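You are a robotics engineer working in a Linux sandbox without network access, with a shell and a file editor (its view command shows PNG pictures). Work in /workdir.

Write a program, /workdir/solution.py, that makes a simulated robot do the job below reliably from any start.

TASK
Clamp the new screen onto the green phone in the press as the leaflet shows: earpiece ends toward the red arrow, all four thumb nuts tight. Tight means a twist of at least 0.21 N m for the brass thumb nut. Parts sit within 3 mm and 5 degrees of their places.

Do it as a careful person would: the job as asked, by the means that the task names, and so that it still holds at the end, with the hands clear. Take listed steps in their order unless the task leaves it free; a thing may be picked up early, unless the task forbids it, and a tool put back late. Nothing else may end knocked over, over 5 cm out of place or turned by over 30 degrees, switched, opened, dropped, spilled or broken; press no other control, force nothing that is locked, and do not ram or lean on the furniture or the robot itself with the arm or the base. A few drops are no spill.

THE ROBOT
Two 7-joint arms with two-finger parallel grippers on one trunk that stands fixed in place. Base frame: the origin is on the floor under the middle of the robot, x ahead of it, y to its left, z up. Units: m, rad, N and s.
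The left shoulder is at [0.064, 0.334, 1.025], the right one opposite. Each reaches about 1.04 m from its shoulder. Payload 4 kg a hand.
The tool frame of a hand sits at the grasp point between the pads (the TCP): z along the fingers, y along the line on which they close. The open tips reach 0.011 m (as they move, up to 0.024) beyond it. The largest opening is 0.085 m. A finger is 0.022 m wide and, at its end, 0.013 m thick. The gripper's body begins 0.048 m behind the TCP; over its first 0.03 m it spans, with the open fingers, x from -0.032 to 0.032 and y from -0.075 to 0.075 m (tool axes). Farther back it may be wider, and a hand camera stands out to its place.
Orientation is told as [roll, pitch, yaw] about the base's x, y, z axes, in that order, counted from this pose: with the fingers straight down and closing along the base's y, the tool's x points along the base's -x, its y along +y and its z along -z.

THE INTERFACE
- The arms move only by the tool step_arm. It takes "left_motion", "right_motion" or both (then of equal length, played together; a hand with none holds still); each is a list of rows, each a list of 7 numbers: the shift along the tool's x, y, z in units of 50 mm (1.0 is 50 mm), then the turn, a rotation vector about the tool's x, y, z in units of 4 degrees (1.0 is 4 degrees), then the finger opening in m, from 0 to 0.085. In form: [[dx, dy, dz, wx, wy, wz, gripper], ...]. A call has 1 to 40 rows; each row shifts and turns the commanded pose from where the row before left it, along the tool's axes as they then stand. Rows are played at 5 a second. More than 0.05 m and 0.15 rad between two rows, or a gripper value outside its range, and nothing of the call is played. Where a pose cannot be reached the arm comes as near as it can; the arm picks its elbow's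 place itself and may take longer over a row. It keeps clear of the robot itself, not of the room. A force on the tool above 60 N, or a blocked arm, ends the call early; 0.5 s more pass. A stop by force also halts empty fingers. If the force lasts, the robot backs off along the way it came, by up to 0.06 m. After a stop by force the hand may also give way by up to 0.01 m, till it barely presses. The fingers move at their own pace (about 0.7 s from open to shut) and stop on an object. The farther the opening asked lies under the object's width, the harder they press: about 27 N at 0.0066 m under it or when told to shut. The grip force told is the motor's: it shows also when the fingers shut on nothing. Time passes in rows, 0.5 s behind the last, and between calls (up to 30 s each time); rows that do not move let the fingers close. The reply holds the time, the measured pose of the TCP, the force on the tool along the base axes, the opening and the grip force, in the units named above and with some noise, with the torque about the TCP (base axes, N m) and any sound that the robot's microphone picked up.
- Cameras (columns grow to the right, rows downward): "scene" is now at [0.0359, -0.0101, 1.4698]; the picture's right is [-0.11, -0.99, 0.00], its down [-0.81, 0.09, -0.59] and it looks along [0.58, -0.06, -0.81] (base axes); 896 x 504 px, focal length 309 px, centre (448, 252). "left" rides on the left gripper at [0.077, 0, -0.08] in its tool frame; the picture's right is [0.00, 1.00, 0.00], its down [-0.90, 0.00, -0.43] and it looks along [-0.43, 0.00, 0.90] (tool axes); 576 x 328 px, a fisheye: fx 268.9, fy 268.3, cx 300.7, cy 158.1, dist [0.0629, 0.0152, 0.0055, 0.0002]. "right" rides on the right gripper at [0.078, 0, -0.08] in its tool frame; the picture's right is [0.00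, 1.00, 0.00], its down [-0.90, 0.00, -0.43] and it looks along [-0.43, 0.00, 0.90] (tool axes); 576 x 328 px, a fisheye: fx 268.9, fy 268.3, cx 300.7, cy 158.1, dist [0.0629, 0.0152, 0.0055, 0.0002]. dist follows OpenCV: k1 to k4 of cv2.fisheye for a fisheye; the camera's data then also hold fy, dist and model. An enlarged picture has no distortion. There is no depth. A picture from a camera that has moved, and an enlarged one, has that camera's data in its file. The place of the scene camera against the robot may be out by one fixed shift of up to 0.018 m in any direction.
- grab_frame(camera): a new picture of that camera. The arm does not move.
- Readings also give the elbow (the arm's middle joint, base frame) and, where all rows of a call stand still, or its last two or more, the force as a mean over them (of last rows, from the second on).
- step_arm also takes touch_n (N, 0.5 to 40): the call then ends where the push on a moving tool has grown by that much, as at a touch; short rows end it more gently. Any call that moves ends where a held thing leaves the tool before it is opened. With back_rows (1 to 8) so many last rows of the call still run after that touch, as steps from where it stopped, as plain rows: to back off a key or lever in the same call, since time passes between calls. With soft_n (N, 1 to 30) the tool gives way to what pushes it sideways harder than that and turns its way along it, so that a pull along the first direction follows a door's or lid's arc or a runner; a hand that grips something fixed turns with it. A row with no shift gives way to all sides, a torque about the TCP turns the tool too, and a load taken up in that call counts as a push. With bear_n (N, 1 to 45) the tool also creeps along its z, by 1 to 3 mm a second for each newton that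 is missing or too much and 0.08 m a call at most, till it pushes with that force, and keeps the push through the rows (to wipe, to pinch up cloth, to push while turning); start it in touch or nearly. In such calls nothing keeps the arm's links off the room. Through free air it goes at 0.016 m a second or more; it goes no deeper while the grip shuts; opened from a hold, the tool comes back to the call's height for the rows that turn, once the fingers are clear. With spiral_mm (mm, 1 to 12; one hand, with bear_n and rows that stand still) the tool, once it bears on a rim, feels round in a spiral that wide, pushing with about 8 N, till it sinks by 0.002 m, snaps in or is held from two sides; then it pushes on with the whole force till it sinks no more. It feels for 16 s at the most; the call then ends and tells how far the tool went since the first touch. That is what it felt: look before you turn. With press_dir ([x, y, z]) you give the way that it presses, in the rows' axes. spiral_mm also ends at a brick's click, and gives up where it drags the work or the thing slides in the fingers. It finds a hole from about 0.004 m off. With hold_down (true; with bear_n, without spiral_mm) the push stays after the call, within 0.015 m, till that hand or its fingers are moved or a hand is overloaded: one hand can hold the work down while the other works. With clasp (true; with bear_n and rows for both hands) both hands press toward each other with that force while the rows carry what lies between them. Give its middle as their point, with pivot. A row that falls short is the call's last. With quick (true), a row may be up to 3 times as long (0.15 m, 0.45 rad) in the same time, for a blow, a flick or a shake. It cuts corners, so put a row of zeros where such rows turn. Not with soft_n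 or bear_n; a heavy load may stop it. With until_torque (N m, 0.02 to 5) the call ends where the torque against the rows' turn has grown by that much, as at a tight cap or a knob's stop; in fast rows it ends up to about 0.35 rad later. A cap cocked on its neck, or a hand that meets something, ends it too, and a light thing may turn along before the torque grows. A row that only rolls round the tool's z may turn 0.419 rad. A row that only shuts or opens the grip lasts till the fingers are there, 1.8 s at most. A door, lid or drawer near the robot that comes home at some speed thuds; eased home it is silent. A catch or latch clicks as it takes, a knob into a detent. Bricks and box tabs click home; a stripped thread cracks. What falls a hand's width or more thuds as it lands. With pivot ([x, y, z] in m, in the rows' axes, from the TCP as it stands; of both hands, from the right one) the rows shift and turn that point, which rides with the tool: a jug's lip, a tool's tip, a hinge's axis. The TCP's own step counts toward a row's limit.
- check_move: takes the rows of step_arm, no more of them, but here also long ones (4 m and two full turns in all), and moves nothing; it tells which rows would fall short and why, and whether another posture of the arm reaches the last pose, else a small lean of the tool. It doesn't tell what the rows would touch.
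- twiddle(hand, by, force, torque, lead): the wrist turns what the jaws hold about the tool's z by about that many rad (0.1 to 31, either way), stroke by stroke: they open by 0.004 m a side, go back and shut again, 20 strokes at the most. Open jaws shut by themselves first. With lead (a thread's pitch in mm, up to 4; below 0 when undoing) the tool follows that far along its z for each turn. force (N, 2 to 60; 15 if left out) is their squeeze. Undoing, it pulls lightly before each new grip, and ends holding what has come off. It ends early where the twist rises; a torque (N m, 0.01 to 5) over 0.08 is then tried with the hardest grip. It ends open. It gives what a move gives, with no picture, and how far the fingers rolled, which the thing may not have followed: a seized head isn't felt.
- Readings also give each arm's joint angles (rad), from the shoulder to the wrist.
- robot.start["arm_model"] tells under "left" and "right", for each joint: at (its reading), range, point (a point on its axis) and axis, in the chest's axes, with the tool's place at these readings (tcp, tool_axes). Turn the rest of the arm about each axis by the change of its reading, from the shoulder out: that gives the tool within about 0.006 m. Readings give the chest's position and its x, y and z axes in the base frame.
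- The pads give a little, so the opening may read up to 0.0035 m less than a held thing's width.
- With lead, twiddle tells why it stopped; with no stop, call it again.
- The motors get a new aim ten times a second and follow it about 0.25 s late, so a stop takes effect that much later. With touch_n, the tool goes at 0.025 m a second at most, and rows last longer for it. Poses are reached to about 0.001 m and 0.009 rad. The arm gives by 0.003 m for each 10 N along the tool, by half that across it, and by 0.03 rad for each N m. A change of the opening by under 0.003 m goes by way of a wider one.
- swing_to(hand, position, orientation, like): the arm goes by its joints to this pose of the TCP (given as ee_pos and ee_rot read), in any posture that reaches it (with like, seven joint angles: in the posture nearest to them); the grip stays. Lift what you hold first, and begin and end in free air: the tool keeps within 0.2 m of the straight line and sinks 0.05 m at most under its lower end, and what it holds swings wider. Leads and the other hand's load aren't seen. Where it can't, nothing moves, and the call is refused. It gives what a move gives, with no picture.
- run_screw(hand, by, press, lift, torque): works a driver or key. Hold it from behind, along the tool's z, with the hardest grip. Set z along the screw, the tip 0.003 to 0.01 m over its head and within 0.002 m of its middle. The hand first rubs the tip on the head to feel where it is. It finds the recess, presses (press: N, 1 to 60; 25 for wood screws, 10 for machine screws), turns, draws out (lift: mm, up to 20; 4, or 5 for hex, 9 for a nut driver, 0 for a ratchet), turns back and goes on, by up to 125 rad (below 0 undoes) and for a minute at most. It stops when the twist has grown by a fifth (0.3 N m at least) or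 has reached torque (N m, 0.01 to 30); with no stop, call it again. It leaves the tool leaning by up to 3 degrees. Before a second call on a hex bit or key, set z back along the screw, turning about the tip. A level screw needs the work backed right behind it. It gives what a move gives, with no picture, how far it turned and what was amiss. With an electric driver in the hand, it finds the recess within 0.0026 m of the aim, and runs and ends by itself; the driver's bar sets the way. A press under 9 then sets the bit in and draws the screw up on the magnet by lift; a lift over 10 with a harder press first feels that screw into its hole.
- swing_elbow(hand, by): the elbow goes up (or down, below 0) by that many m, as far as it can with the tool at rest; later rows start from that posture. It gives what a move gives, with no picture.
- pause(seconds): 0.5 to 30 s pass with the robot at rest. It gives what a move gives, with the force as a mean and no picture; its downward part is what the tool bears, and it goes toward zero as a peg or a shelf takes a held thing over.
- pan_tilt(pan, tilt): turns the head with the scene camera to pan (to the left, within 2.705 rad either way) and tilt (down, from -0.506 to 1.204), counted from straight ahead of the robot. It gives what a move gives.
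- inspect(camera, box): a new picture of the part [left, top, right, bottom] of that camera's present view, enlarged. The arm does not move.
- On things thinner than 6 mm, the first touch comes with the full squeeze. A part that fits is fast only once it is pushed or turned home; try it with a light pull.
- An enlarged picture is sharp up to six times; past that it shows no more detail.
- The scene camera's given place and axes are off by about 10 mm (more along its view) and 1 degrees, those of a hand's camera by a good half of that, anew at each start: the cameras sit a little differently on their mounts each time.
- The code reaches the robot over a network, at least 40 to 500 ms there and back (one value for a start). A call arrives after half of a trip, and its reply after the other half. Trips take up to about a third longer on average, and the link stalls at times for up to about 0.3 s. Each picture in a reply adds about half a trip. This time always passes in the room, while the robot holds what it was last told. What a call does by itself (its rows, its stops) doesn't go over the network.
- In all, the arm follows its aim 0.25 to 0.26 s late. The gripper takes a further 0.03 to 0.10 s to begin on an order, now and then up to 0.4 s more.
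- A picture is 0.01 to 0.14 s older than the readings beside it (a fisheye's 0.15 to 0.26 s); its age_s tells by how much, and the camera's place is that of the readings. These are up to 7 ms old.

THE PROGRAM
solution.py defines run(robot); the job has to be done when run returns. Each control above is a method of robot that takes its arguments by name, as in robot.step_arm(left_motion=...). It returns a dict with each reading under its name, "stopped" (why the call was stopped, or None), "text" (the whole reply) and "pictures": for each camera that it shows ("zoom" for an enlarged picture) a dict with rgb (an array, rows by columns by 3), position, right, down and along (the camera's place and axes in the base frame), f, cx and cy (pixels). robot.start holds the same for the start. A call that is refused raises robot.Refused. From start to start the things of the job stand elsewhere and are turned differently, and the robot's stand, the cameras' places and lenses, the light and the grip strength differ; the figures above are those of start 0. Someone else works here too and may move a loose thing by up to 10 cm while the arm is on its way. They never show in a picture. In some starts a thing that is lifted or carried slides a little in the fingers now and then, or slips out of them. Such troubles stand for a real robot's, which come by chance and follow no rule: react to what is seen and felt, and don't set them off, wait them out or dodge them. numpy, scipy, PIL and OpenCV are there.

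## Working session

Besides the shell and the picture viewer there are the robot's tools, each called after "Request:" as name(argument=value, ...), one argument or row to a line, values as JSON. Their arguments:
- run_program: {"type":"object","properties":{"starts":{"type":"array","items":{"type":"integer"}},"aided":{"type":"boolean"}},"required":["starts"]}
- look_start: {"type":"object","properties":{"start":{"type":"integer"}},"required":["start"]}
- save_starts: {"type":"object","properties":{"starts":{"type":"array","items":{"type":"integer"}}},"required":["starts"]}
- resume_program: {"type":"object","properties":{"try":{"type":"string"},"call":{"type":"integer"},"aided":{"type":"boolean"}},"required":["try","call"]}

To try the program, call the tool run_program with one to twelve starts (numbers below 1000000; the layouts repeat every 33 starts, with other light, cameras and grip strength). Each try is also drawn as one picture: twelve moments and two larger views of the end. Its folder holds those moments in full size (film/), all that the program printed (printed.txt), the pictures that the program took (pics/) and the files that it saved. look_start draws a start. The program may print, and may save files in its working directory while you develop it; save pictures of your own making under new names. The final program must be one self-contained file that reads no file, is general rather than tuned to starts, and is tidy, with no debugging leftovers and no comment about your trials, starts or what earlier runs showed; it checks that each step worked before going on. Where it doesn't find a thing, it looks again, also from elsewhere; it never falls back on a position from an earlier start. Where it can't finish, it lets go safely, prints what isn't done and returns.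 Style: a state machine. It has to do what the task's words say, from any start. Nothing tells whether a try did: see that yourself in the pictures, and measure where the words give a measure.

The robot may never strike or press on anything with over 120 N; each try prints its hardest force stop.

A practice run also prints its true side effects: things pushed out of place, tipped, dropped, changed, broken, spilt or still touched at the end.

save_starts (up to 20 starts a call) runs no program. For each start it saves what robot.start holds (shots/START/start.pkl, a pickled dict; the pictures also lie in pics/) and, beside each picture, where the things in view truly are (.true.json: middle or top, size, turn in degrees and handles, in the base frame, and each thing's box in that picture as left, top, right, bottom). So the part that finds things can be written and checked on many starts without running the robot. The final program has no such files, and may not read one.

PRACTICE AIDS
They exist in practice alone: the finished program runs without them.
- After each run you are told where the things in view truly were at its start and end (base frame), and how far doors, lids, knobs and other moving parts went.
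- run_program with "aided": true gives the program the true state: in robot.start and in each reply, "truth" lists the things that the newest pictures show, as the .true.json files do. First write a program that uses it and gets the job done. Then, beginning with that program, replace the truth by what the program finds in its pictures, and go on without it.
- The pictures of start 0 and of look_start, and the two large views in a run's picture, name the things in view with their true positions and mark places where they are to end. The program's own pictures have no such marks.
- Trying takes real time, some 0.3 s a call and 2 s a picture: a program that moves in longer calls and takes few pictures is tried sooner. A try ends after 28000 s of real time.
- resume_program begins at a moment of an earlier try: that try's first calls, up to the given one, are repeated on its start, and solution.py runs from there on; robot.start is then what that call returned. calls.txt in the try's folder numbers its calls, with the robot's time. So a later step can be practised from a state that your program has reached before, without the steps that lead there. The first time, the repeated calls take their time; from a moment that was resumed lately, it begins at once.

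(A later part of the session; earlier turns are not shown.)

View /tmp/v.png

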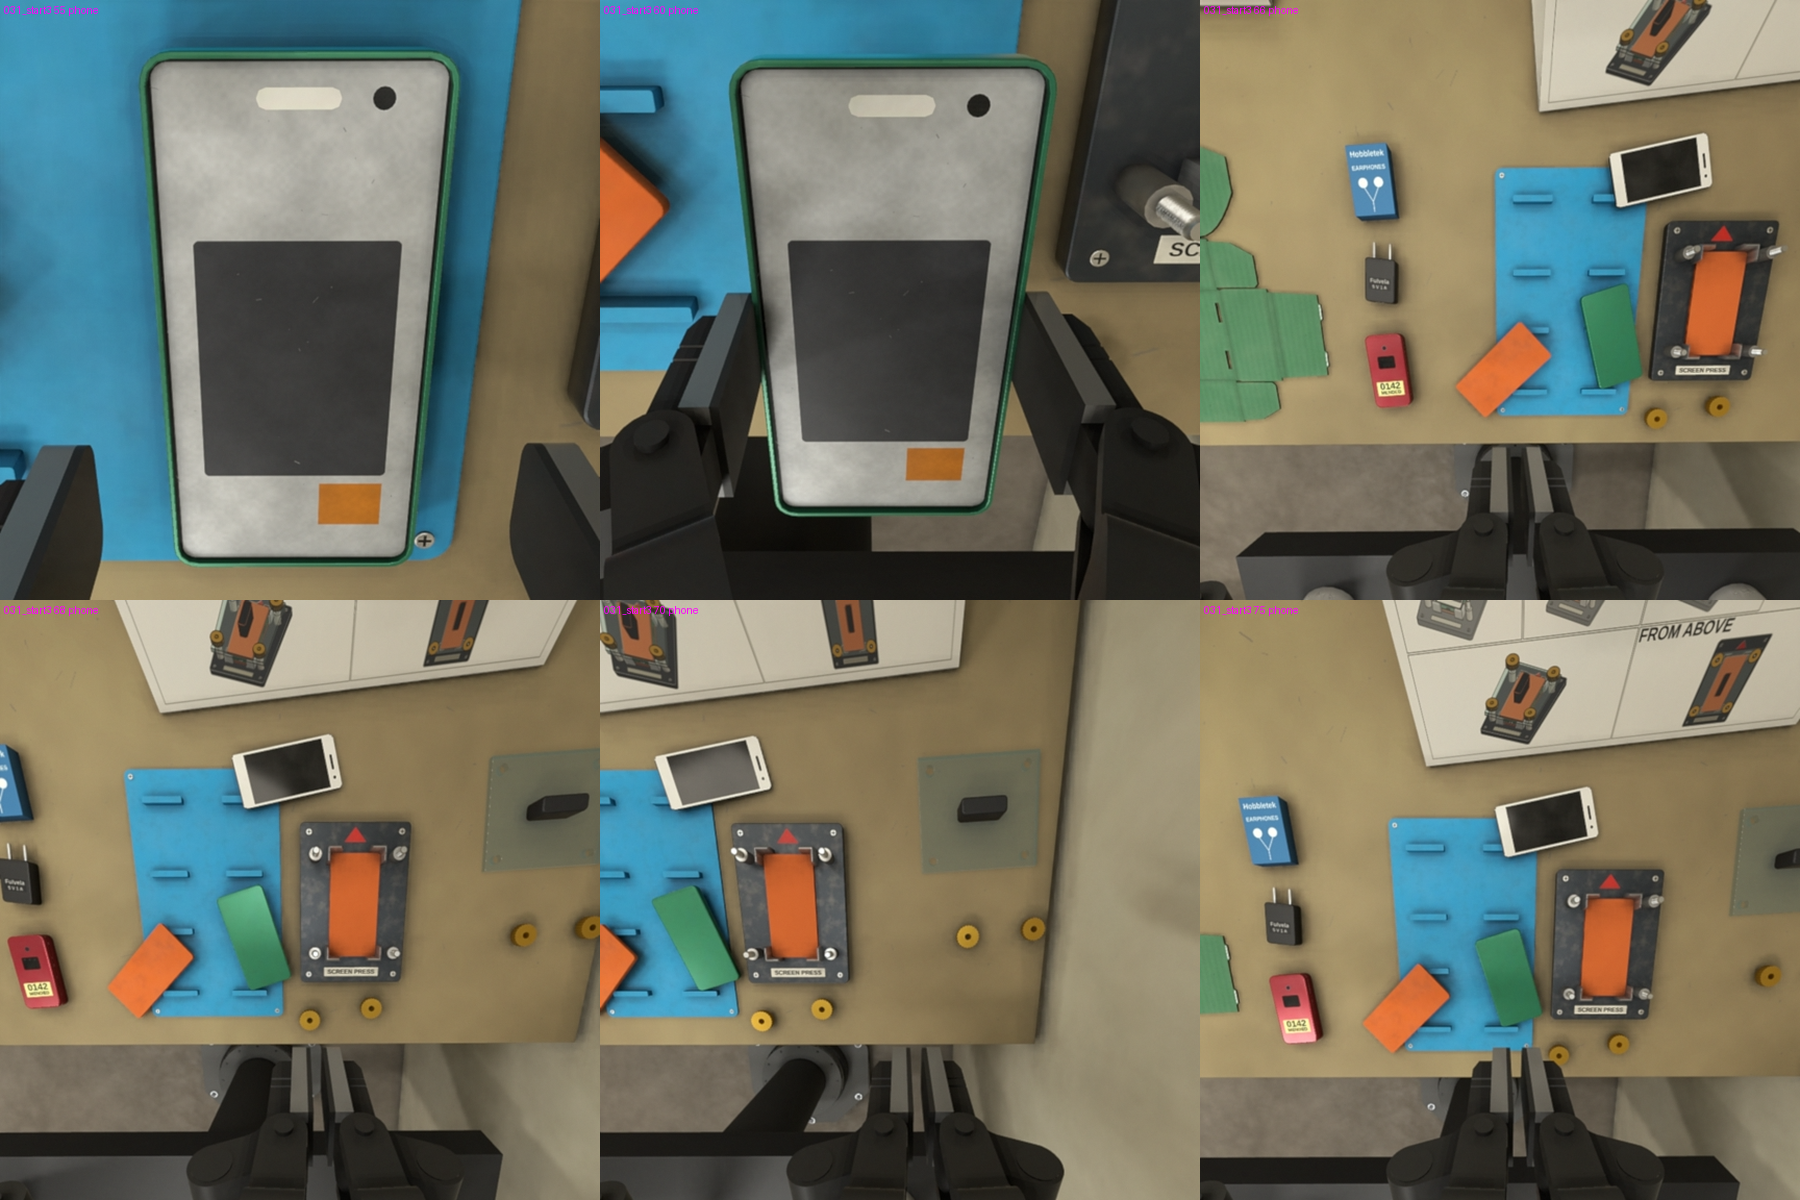

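```bash
cd /workdir/dev && cat t_noway.py; ls ../runs/031_start[24]/noway*
```

```text
from off import *
run,call=sys.argv[1],int(sys.argv[2])
j,goal,then=noway(run,call); arm,bench=j.arm,j.bench
relief=Relief(bench)
print('aim',arm.aim.p,arm.aim.yaw,'goal',goal.p,goal.yaw,'wall',bench.wall,arm.joints)
middle = bench.press.pose.p + (-0.04, 0.28 * (arm is j.left), 0.17)
high = [pose.shifted(0.05 * UP) for pose in (arm.aim, goal)]
hubs = [Pose(middle, facing(pose.yaw + 180)) for pose in (arm.aim, goal)]
for stops in ([], high, hubs[:1], hubs[1:], hubs, [high[0], *hubs, high[1]]):
    ps=[arm.chain.posture([s],bench.wall) for s in stops]+[arm.chain.posture([goal,*then],bench.wall)]
    print(len(stops),[p is not None for p in ps])
    if all(p is not None for p in ps):
        ps=[arm.joints,*ps]
        for a,b in zip(ps,ps[1:]):
            d=[]
            for s in np.linspace(0,1,25):
                tool,jj,_=arm.chain.forward(a+s*(b-a)); d.append((relief.depth(tool.to_outer(HAND),ROOMY),relief.depth(tool.to_outer(finger_points(arm.opening)),ROOMY),bench.wall+ELBOW_ROOM-0.03-jj[3,1]))
            print((np.array(d).T*1e3).round().astype(int))
../runs/031_start2/noway239.pkl
../runs/031_start4/noway240.pkl
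../runs/031_start4/noway257.pkl
```

```bash
cd /workdir; ls; ls dev; wc -l dev/[0-9]*.py; cat dev/build.sh; cat dev/70_job.py
```

```text
__pycache__
dev
dev_026
old
pics
runs
shots
solution.py
start0
10_geom.py
20_view.py
30_fit.py
35_kinds.py
40_survey.py
45_bench.py
50_arm.py
55_plan.py
70_job.py
L
_resume.py
_stop.py
build.sh
cal12.pkl
cal8.pkl
debug.py
ed.py
lib.py
m_dims.py
m_map.py
m_parts.py
m_parts2.py
m_press.py
m_press2.py
m_rack.py
m_tab.py
mont.py
off.py
resume.py
t_cal.py
t_cal2.py
t_choose.py
t_collect.py
t_detect.py
t_find.py
t_first.py
t_hand.py
t_hand2.py
t_hard.py
t_noway.py
t_nut.py
t_nut3.py
t_nut4.py
t_nut5.py
t_nutplan.py
t_plan.py
t_plate.py
t_scores.py
t_survey.py
t_v.py
x_bear.py
x_drag.py
x_drop.py
x_nut.py
x_roll.py
x_scr.py
x_tol.py
x_torque.py
   81 dev/10_geom.py
  109 dev/20_view.py
  203 dev/30_fit.py
  170 dev/35_kinds.py
  151 dev/40_survey.py
  163 dev/45_bench.py
  202 dev/50_arm.py
  312 dev/55_plan.py
  467 dev/70_job.py
 1858 total
#!/bin/sh
cd /workdir/dev; cat [0-9][0-9]_*.py $@ > ../solution.py; cd ..; python3 -m py_compile solution.py && wc -l solution.py

# ---------------------------------------------------------------- the job

BENCH_GUESS = 0.74          # only for aiming the first pictures; the true height is felt
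TOUCH = 4.0                 # N
THREAD_LEAD = 1.25 * MM
SNUG, TIGHT = 0.10, 0.28    # N m: as each nut is run down, and in the crosswise round that follows
PLAY = {PAD: 2.0 * MM, PHONE: 2.0 * MM, SCREEN: 0.9 * MM, PLATE: 2.2 * MM, NUT: 2.2 * MM}   # off its seat, at most
PLANS = [(plan_grasp, 4), (plan_making_room, 2), (plan_grasp, 20), (plan_making_room, 20), (plan_making_room, None)]
PATIENCE = 24               # tries at one step of the leaflet
ELSEWHERE = [(0.0, 0.0), (0.05, 0.07), (-0.04, -0.03), (0.0, 0.14)]     # shifts of the overviews, in turn


class Job:
    """The state machine. Each state is a method that does one step, checks it, and returns the next state.

    get_ready > measure_up > choose > approach > take > carry > lower > let_go > check > choose ...
    A nut goes from lower by start_nut to turn_nut; a part that has no room for the fingers goes by slide.
    Any setback leads to recover > survey > choose; the end, good or bad, is finish.
    """

    def __init__(self, robot):
        self.robot = robot
        self.right, self.left = Arm(robot, "right"), Arm(robot, "left")
        self.arm = self.right
        self.bench = None
        self.part = self.grasp = None       # what is being worked on, and how
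        self.source = None                  # where the tool takes it
        self.in_hand = None                 # a held part's pose in the tool frame
        self.tries = self.surveys = 0

    def run(self):
        state = self.get_ready
        while state:
            try:
                state = state()
            except (Setback, self.robot.Refused) as setback:
                print(f"{state.__name__}: {setback}")
                self.tries += 1
                state = self.recover if self.tries < PATIENCE else self.finish

    # ------------------------------------------------------------ moving

    def travel(self, goal, then=()):
        """Takes the working hand through the air to the goal, by the first way that is clear.

        Close to the wall it goes in straight lines, feeling for it.
        """
        arm, bench = self.arm, self.bench
        load = self.in_hand.to_outer(Thing(self.part.kind, Pose()).footprint()) if self.in_hand else np.zeros((0, 3))
        relief = Relief(bench, without=[self.part] if self.in_hand else [])
        points = np.vstack([HAND, finger_points(arm.opening), load])
        leave, arrive = (max(bench.wall + 0.02 - pose.to_outer(points)[:, 1].min(), 0) for pose in (arm.aim, goal))
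        if leave:
            arm.move(arm.aim.shifted((0, leave, 0)), pace=0.005, touch_n=8)
        near = goal.shifted((0, arrive, 0))
        middle = bench.press.pose.p + (-0.04, 0.28 * (arm is self.left), 0.17)
        high = [pose.shifted(0.05 * UP) for pose in (arm.aim, near)]
        hubs = [Pose(middle, facing(pose.yaw + 180)) for pose in (arm.aim, near)]
        for stops in ([], high, hubs[:1], hubs[1:], hubs, [high[0], *hubs, high[1]]):
            postures = [arm.chain.posture([stop], bench.wall) for stop in stops]
            postures.append(arm.chain.posture([near, *then], bench.wall))
            if (all(posture is not None for posture in postures)
                    and way_is_clear(arm, [arm.joints, *postures], load, relief, bench.wall)
                    and all(map(arm.swing, [*stops, near], postures))):
                require(not arrive or arm.move(goal, pace=0.005, touch_n=TOUCH), "the hand met the wall")
                return
        raise Setback("no clear way")

    def rise(self, height=CRUISE):
        """Lifts the fingers, and what they hold, straight up to where they travel. Tells whether they got there."""
        arm, level = self.arm, self.bench.level if self.bench else BENCH_GUESS
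        points = finger_points(arm.opening)
        if self.in_hand:
            points = np.vstack([points, self.in_hand.to_outer(Thing(self.part.kind, Pose()).hull())])
        lift = level + height - arm.aim.to_outer(points)[:, 2].min()
        return lift < 2 * MM or arm.move(arm.aim.shifted(lift * UP), pace=0.005, touch_n=15)

    def parking(self, arm):
        return Pose([0.34, 0.36 if arm is self.left else -0.28, 1.08], facing(180))

    def switch_to(self, arm):
        if arm is not self.arm:
            self.travel(self.parking(self.arm))
            self.arm = arm
        if arm is self.left and not arm.eye.known:
            self.learn_left_eye()

    def holding(self):
        return self.in_hand is not None and abs(self.arm.width - self.part.kind.hold.width) < 6 * MM

    def unload(self):
        """Sets down what is still held, where it came from if it can get there, and lifts the hand clear."""
        arm = self.arm
        if self.holding() and self.rise():
            try:
                self.travel(self.source.shifted(CRUISE * UP), then=[self.source])
            except Setback as setback:
                print(f"putting the {self.part.kind.name} down where it is: {setback}")
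            arm.move(arm.aim.shifted(-0.15 * UP), pace=0.004, touch_n=TOUCH)
        if self.in_hand:
            arm.grip(self.part.kind.hold.width + 0.008)
            self.part.pose = arm.aim @ self.in_hand
            self.bench.loose.remove(self.part)
            self.bench.lost.append(self.part)
        self.in_hand = None
        self.rise(CRUISE + PLATE.height)

    # ------------------------------------------------------------ looking

    def overview(self, x, y):
        R = facing(180, 12)
        goal = Pose(np.array([x, y, BENCH_GUESS + 0.43]) - R @ LENS.p, R)
        while self.arm.chain.stretch(goal.p, R) > 0.98:
            goal = goal.shifted(0.01 * unit((self.arm.chain.shoulder - goal.p) * (1, 1, 0)))
        if self.right.eye.known:
            self.travel(goal)
        else:
            require(self.arm.swing(goal), "cannot get over the bench")
        return self.arm.enlarge([105, 0, 495, 170])

    def overviews(self):
        self.switch_to(self.right)
        self.arm.grip(SHUT)
        x, y = self.bench.press.pose.p[:2] + ELSEWHERE[self.surveys % len(ELSEWHERE)]
        self.surveys += 1
        return [self.overview(min(x - 0.03, 0.63), y + side) for side in (0.26, 0.06, -0.14)]

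    def views_of(self, fixture, distance, stances):
        views, centre = [], fixture.pose.to_outer([0, 0, fixture.kind.blocks[0, 4]])
        for stance in stances:
            if self.arm.swing(viewpoint(centre, distance, facing(*stance), -0.12)):
                views.append(self.arm.look(fixture.hull(5 * MM)))
        require(views, f"cannot look at the {fixture.kind.name}")
        return views

    def learn_left_eye(self):
        """Finds how the left camera sits and shows colours, by the rack that the right one has measured."""
        rack = self.bench.rack
        require(rack, "the rack is not in sight")
        self.arm.grip(SHUT)
        balance(self.overview(rack.pose.p[0] - 0.08, rack.pose.p[1] + 0.10), self.bench.level)
        rack.pin()
        views = self.views_of(rack, 0.30, [(270, -5, 0), (0, -5, 10), (320, -15, 0)])
        require(calibrate(rack, views), "the pictures of the rack disagree")
        self.arm.eye.known = True

    def sight(self, expected, others=()):
        """Looks closely at the part, and at the press if that is near. Returns where the tool truly is.

        A nut is too small to share its picture with the press, and between the fingers less of it shows.
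        """
        part, press, small = self.part, self.bench.press, self.part.kind is NUT
        part.expect(expected, shift=0.005, lift=0.003, lean=0.05)
        near = np.linalg.norm((expected.p - press.pose.p)[:2]) < 0.08
        hulls = [Thing(part.kind, pose).hull(8 * MM) for pose in (expected, *others)]
        view = self.arm.look(np.vstack(hulls + [press.hull()] * int(near and not small)))
        locate(part, view, others)
        require(part.match > part.kind.sure * (0.6 if small and self.in_hand else 1),
                f"the {part.kind.name} is not where it should be")
        if near:
            seen = view.tool.inverse() @ part.pose
            view = self.arm.look(press.hull()) if small else view
            press.covers = [part] if part.kind is not PLATE else []
            fit([press], [view], CLOSE_FIT[1:])
            press.covers = []
            view.slack *= press.match > 0.45
            part.pose = view.tool.nudged(view.slack) @ seen
        return view.tool.nudged(view.slack)

    def sight_load(self):
        """Sees how the part sits in the fingers. Returns where the tool truly is."""
        require(self.holding(), f"the {self.part.kind.name} has left the fingers")
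        tips = Pose([0, 0, tip_reach(self.arm.width)])
        swung = [self.arm.aim @ tips @ Pose(R=turn("y", angle)) @ tips.inverse() @ self.in_hand for angle in (-10, 10)]
        tool = self.sight(self.arm.aim @ self.in_hand, swung)
        self.in_hand = tool.inverse() @ self.part.pose
        return tool

    # ------------------------------------------------------------ the states: finding things

    def get_ready(self):
        """Puts the left arm aside and finds the press."""
        require(self.left.swing(self.parking(self.left)), "cannot put the left arm aside")
        self.right.grip(SHUT)
        view = self.overview(*np.add((0.50, -0.20), ELSEWHERE[self.tries % len(ELSEWHERE)]))
        balance(view, BENCH_GUESS)
        _, pose = likely_places(PRESS, colour_classes([view], BENCH_GUESS), BENCH_GUESS, 1)[0]
        either_way = [fixture_in(view, PRESS, Pose(pose.p, pose.R @ turn("z", yaw))) for yaw in (0, 180)]
        press = max(either_way, key=lambda press: press.match)
        require(press.match > 0.55, "the press is not in sight")
        press.expect(Pose(press.pose.p, turn("z", press.pose.yaw)), lift=0.02)
        self.bench = Bench(press)
        return self.measure_up

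    def measure_up(self):
        """Measures the press and the camera's mount together, feels the bench's height, and finds the parts."""
        arm, bench, press = self.arm, self.bench, self.bench.press
        wide = self.overviews()
        close = self.views_of(press, 0.23, [(340, 12, 0), (260, 5, 12), (100, 5, 12), (180, 20, 0)])
        require(calibrate(press, close), "the pictures of the press disagree")
        fit([press], close + wide, CLOSE_FIT[2:], loose_mount=True)
        bench.survey(wide)

        spots = Relief(bench).flat_spots(0.025, 0.025)
        spot = spots[np.linalg.norm(spots - press.pose.p, axis=1).argmin()]
        tool = Pose(spot + (tip_reach(arm.width) + 0.004) * UP, facing(180))
        self.travel(tool.shifted(0.05 * UP))
        felt = []
        for _ in range(6):
            arm.move(tool.shifted(0.003 * UP), touch_n=TOUCH)
            require(not arm.move(tool.shifted(-0.012 * UP), pace=0.002, touch_n=3), "nothing is under the fingers")
            felt.append(arm.measured.p[2] - tip_reach(arm.width) - spot[2])
        self.rise()
        require(abs(np.mean(felt)) < 0.004, "the bench is not where it looked to be")
        press.expect(press.pose.shifted(np.mean(felt) * UP), lift=0.0001)
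        fit([press], close + wide, CLOSE_FIT[2:], loose_mount=True)
        press.pin()
        arm.eye.known = True
        bench.rack = None
        bench.survey(wide)
        return self.choose

    def survey(self):
        """Finds the loose parts anew."""
        views = self.overviews()
        self.bench.survey(views)
        return self.choose

    def choose(self):
        """Decides what to move next, and how."""
        bench, arms = self.bench, [self.right, self.left]
        self.tries += 1
        if self.tries > PATIENCE:
            return self.finish
        if len(bench.stack) == len(LEAFLET_ORDER):
            self.part = next((part for part in bench.stack if part.kind is NUT and part.twist < TIGHT), None)
            return self.revisit if self.part else self.finish

        kind, seat = LEAFLET_ORDER[len(bench.stack)], bench.seat()
        parts = sorted((part for part in bench.loose if part.kind is kind),
                       key=lambda part: (len(bench.in_the_way(part)), part.pose.tilt > 45,
                                         np.linalg.norm(part.pose.p - seat.p)))
        require(parts, f"the {kind.name} is not in sight")
        self.part = parts[0]
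        off = self.part.offset_from(seat)
        if not self.part.inspected and np.linalg.norm(off[:2]) < 6 * MM and abs(off[5]) < 0.1:
            return self.revisit

        seats = [(Pose(seat.p, seat.R @ turn("z", yaw)), 0) for yaw in np.arange(0, 360, kind.alike or 45)]
        blocking = bench.in_the_way(parts[0])
        goals = {}
        for plan, worst in PLANS:
            for self.part in blocking or parts:
                if self.part not in goals:
                    goals[self.part] = spare_goals(arms, self.part, bench) + ([] if blocking else seats)
                self.grasp = plan(arms, self.part, goals[self.part], bench, worst)
                if self.grasp:
                    return self.approach
        raise Setback(f"no way to take the {self.part.kind.name}")

    # ------------------------------------------------------------ the states: moving a part

    def approach(self):
        """Brings the fingers over the part, and makes sure of where it lies."""
        part, bench, planned = self.part, self.bench, self.grasp
        believed, self.source = part.pose, planned.at(part.pose)
        self.switch_to(planned.arm)
        self.arm.grip(planned.opening if planned.manner == "carry" else WIDE)
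        self.travel(planned.hover(believed, bench.level), then=[self.source])
        self.sight(believed, nut_poses(believed.to_outer(NUT_MIDDLE)) if part.kind is NUT else ())
        bench.settle(part)
        if np.linalg.norm(part.pose.p - believed.p) > 0.006:
            return self.choose
        if planned.manner == "carry":
            self.grasp = plan_grasp([self.arm], part, [(planned.goal, 0)], bench)
        else:
            self.grasp = plan_slide(planned.manner, [self.arm], part, planned.goal.p - believed.p, bench, bench.tried)
        if not self.grasp:
            return self.choose
        self.source = self.grasp.at(part.pose)
        if np.linalg.norm(spin_between(self.source.R, self.arm.aim.R)) > 0.5:
            self.travel(self.grasp.hover(part.pose, bench.level), then=[self.source])
        return self.take if planned.manner == "carry" else self.slide

    def take(self):
        """Grips the part and lifts it."""
        arm, part = self.arm, self.part
        across = square_to(self.source.R[:, 1], part.base.R[:, 2])
        arm.opening = self.grasp.opening
        require(arm.move(self.grasp.hover(part.pose, self.bench.level), rest=0), f"stopped over the {part.kind.name}")
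        arm.move(self.source.shifted(0.014 * across), self.source, pace=0.005, touch_n=TOUCH)
        if (arm.aim.p - self.source.p) @ across > 2.5 * MM:
            self.bench.margin += 1
            raise Setback(f"the fingers met something by the {part.kind.name}")
        arm.grip(part.kind.hold.width - 0.009)
        self.in_hand = self.grasp.tool.inverse()
        require(self.holding(), f"the {part.kind.name} is not between the fingers")
        require(self.rise(), f"the {part.kind.name} did not come up")
        self.sight_load()
        self.bench.margin = 1
        return self.carry

    def carry(self):
        """Takes the part over its goal."""
        kind, goal = self.part.kind, self.grasp.goal
        tool = self.grasp.release @ self.in_hand.inverse()
        lift = self.bench.level + CRUISE - Thing(kind, goal).base.p[2]
        self.travel(tool.shifted(lift * UP), then=onward(kind, tool, goal, self.bench))
        return self.lower

    def lower(self):
        """Lines the part up by sight just over its goal, lowers it till it touches, and looks whether it is in."""
        arm, part, goal, release = self.arm, self.part, self.grasp.goal, self.grasp.release
        relief = Relief(self.bench, without=[part])
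        rim = relief.depth(Thing(part.kind, goal).footprint(margin=0.004, spacing=0.002), 0)
        seating = self.bench.is_seat(goal)
        lowered, drift = False, np.zeros(6)
        for attempt in range(12):
            tool = self.sight_load()
            off, wanted = release.step_to(part.pose), release @ self.in_hand.inverse()
            aside = np.linalg.norm(off[:2]) + 0.5 * part.kind.half[0] * abs(off[5])
            propped = max(relief.depth(wanted.to_outer(finger_points(arm.width))), 0)
            require(propped < 6 * MM, f"the {part.kind.name} sits badly in the fingers")
            poised, slack = (max(rim, propped) + 3 * MM) * UP, (0.06 * attempt if seating else 3) * MM
            if lowered and off[2] < propped + 2.5 * MM and aside < PLAY[part.kind] + slack:
                return self.start_nut if seating and part.kind is NUT else self.let_go
            if not lowered:
                drift = 0.7 * tool.step_to(arm.aim)
            wanted = wanted.nudged(drift)
            lowered = (not lowered and aside < 0.7 * MM + slack and np.linalg.norm(off[3:5]) < (0.02 if seating else 0.06)
                       and (off[2] < poised[2] + 2 * MM or not seating))
            if lowered:
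                arm.move(wanted.shifted(-0.003 * UP), pace=0.003, touch_n=3)
            else:
                raised = arm.aim.shifted(max(poised[2] - off[2], 0) * UP)
                level = wanted.shifted(max(poised[2], off[2]) * UP)
                arm.move(*[raised, level] * int(abs(off[2] - poised[2]) > 2 * MM), wanted.shifted(poised),
                         pace=0.005, touch_n=8)
        raise Setback(f"the {part.kind.name} will not go in")

    def let_go(self):
        """Opens the fingers and lifts them clear."""
        self.arm.grip(self.part.kind.hold.width + 0.007)
        self.in_hand, self.part.pose = None, self.grasp.goal
        require(self.rise(), "the fingers are caught")
        return self.choose if self.part.kind is NUT else self.check

    def slide(self):
        """Pushes the part along from behind, or draws it along under the finger tips."""
        arm, part = self.arm, self.part
        start, shift = self.grasp.at(part.pose), self.grasp.goal.p - part.pose.p
        self.bench.tried.append(start)
        arm.opening = SHUT
        require(arm.move(self.grasp.hover(part.pose, self.bench.level), rest=3), f"stopped over the {part.kind.name}")
        if self.grasp.manner == "push":
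            arm.move(start.shifted(0.02 * UP), start, pace=0.005, touch_n=TOUCH)
            require(arm.aim.p[2] < start.p[2] + 1.5 * MM, f"the fingers met something by the {part.kind.name}")
            arm.move(arm.aim.shifted(shift + RUN_UP * unit(shift)), pace=0.004, touch_n=8)
            arm.move(arm.aim.shifted(-2 * MM * unit(shift)), touch_n=8)
        else:
            touched = not arm.move(start.shifted(0.008 * UP), start.shifted(-0.006 * UP), pace=0.004, touch_n=2)
            require(touched and arm.aim.p[2] < start.p[2] + 4 * MM, f"the fingers missed the {part.kind.name}")
            arm.bear(*[arm.aim] * 3, arm.aim.shifted(shift), force=4)
        gone = np.clip((arm.aim.p - start.p) @ shift / (shift @ shift), 0, 1)
        require(self.rise(), "the fingers are caught")
        part.pose = part.pose.shifted(gone * shift)
        self.bench.margin = 1
        return self.check if np.linalg.norm(shift) < 0.01 else self.survey

    def revisit(self):
        """Brings the right hand over a part that is in the press already."""
        self.switch_to(self.right)
        self.arm.grip(self.part.kind.hold.width + 0.014)
        height = self.bench.level + CRUISE + 0.012 + tip_reach(self.arm.opening)
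        self.travel(Pose([*self.part.pose.p[:2], height], facing(180)))
        return self.turn_nut if self.part.kind is NUT else self.check

    def check(self):
        """Sees where the part has come to lie. One that is nearly in its seat is nudged home."""
        bench, part, seat = self.bench, self.part, self.bench.seat()
        self.sight(part.pose, [Pose(part.pose.p, turn("z", part.pose.yaw))])
        part.inspected = True
        off = part.offset_from(seat)
        aside, askew = np.linalg.norm(off[:2]), abs(off[5])
        if part.kind is not LEAFLET_ORDER[len(bench.stack)] or aside > 5 * MM or askew > 0.06:
            bench.settle(part)
            return self.choose
        high, tilted = (1.1 * MM, 0.016) if part.kind is SCREEN else (2 * MM, 0.025)
        if aside < PLAY[part.kind] + 0.3 * MM and abs(off[2]) < high and np.linalg.norm(off[3:5]) < tilted:
            part.pose = Pose([*part.pose.p[:2], seat.p[2]], turn("z", part.pose.yaw))
            return self.advance()
        self.tries += 1
        home = -unit(off[:3] * (1, 1, 0)) * (aside + 1.5 * MM)
        self.grasp = part.kind is SCREEN and self.tries < PATIENCE and plan_slide("drag", [self.arm], part, home, bench)
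        return self.slide if self.grasp else self.choose

    def advance(self):
        if self.part in self.bench.loose:
            self.bench.loose.remove(self.part)
            self.bench.stack.append(self.part)
        self.tries, self.surveys, self.source, self.bench.tried = 0, 0, None, []
        return self.choose

    # ------------------------------------------------------------ the states: the nuts

    def start_nut(self):
        """Gives the nut half a turn while pressing on it, and tries with a light pull whether the thread has it."""
        arm, stud = self.arm, self.grasp.goal
        arm.bear(*half_turn(arm.aim, stud.p), force=4)
        if arm.move(arm.aim.shifted(0.008 * UP), pace=0.002, touch_n=9) and self.rise() and self.holding():
            self.tries += 1
            require(self.tries < PATIENCE, "the nut does not take on its thread")
            return self.carry
        arm.grip(NUT.hold.width + 0.014)
        self.in_hand, self.part.pose = None, stud.shifted(-2 * MM * UP)
        return self.turn_nut

    def turn_nut(self):
        """Turns the nut until it is seen down on the plate and has taken the twist that is due."""
        arm, nut, press = self.arm, self.part, self.bench.press.pose
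        due = TIGHT if nut in self.bench.stack else SNUG
        stud = press.to_outer([*STUDS[np.linalg.norm(STUDS - press.to_inner(nut.pose.p)[:2], axis=1).argmin()], NUT_SEAT])
        nut.inspected = True
        for _ in range(7):
            tool = self.sight(Pose([*stud[:2], nut.pose.p[2]]))
            if np.linalg.norm((nut.pose.p - stud)[:2]) > 2.5 * MM or nut.pose.tilt > 6:
                require(self.rise() and nut in self.bench.loose, "a nut is not on its stud")
                return self.choose
            to_go = np.clip(nut.pose.p[2] - stud[2], 0, STUD_TOP - NUT_SEAT)
            if to_go < 2 * MM and nut.twist >= due:
                require(self.rise(), "the fingers are caught")
                return self.advance()
            centred = Pose(stud + (to_go + 4 * MM + tip_reach(NUT.hold.width)) * UP, facing(arm.aim.yaw + 180))
            centred = centred.shifted(0.7 * (arm.aim.p - tool.p))
            above = centred.shifted(max(arm.aim.p[2] - centred.p[2], 0) * UP)
            require(arm.move(above, centred, pace=0.005, touch_n=8), "the fingers met something by the nut")
            nut.twist = arm.twiddle(min(31, 4 + 2 * np.pi * to_go / THREAD_LEAD), THREAD_LEAD, due)
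            nut.pose = Pose(stud + max(to_go + arm.aim.p[2] - centred.p[2], 0) * UP)
        raise Setback("the nut will not go tight")

    # ------------------------------------------------------------ the states: setbacks and the end

    def recover(self):
        """Gets the hand empty and clear, to look at everything afresh."""
        self.unload()
        if self.source:
            self.bench.tried.append(self.source)
            self.source = None
        return self.survey if self.right.eye.known else self.get_ready

    def finish(self):
        """Takes the hand away and says what is left undone."""
        try:
            self.unload()
            if self.right.eye.known:
                self.travel(self.parking(self.arm))
        except (Setback, self.robot.Refused) as setback:
            print(f"finish: {setback}")
        stack = self.bench.stack if self.bench else []
        undone = [f"a {kind.name} is not in place" for kind in LEAFLET_ORDER[len(stack):]]
        undone += ["a nut is not tight" for part in stack if part.kind is NUT and part.twist < TIGHT]
        print("Not done: " + ", ".join(undone) if undone else "Done: the press is loaded and its four nuts are tight.")


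def run(robot):
    Job(robot).run()
```

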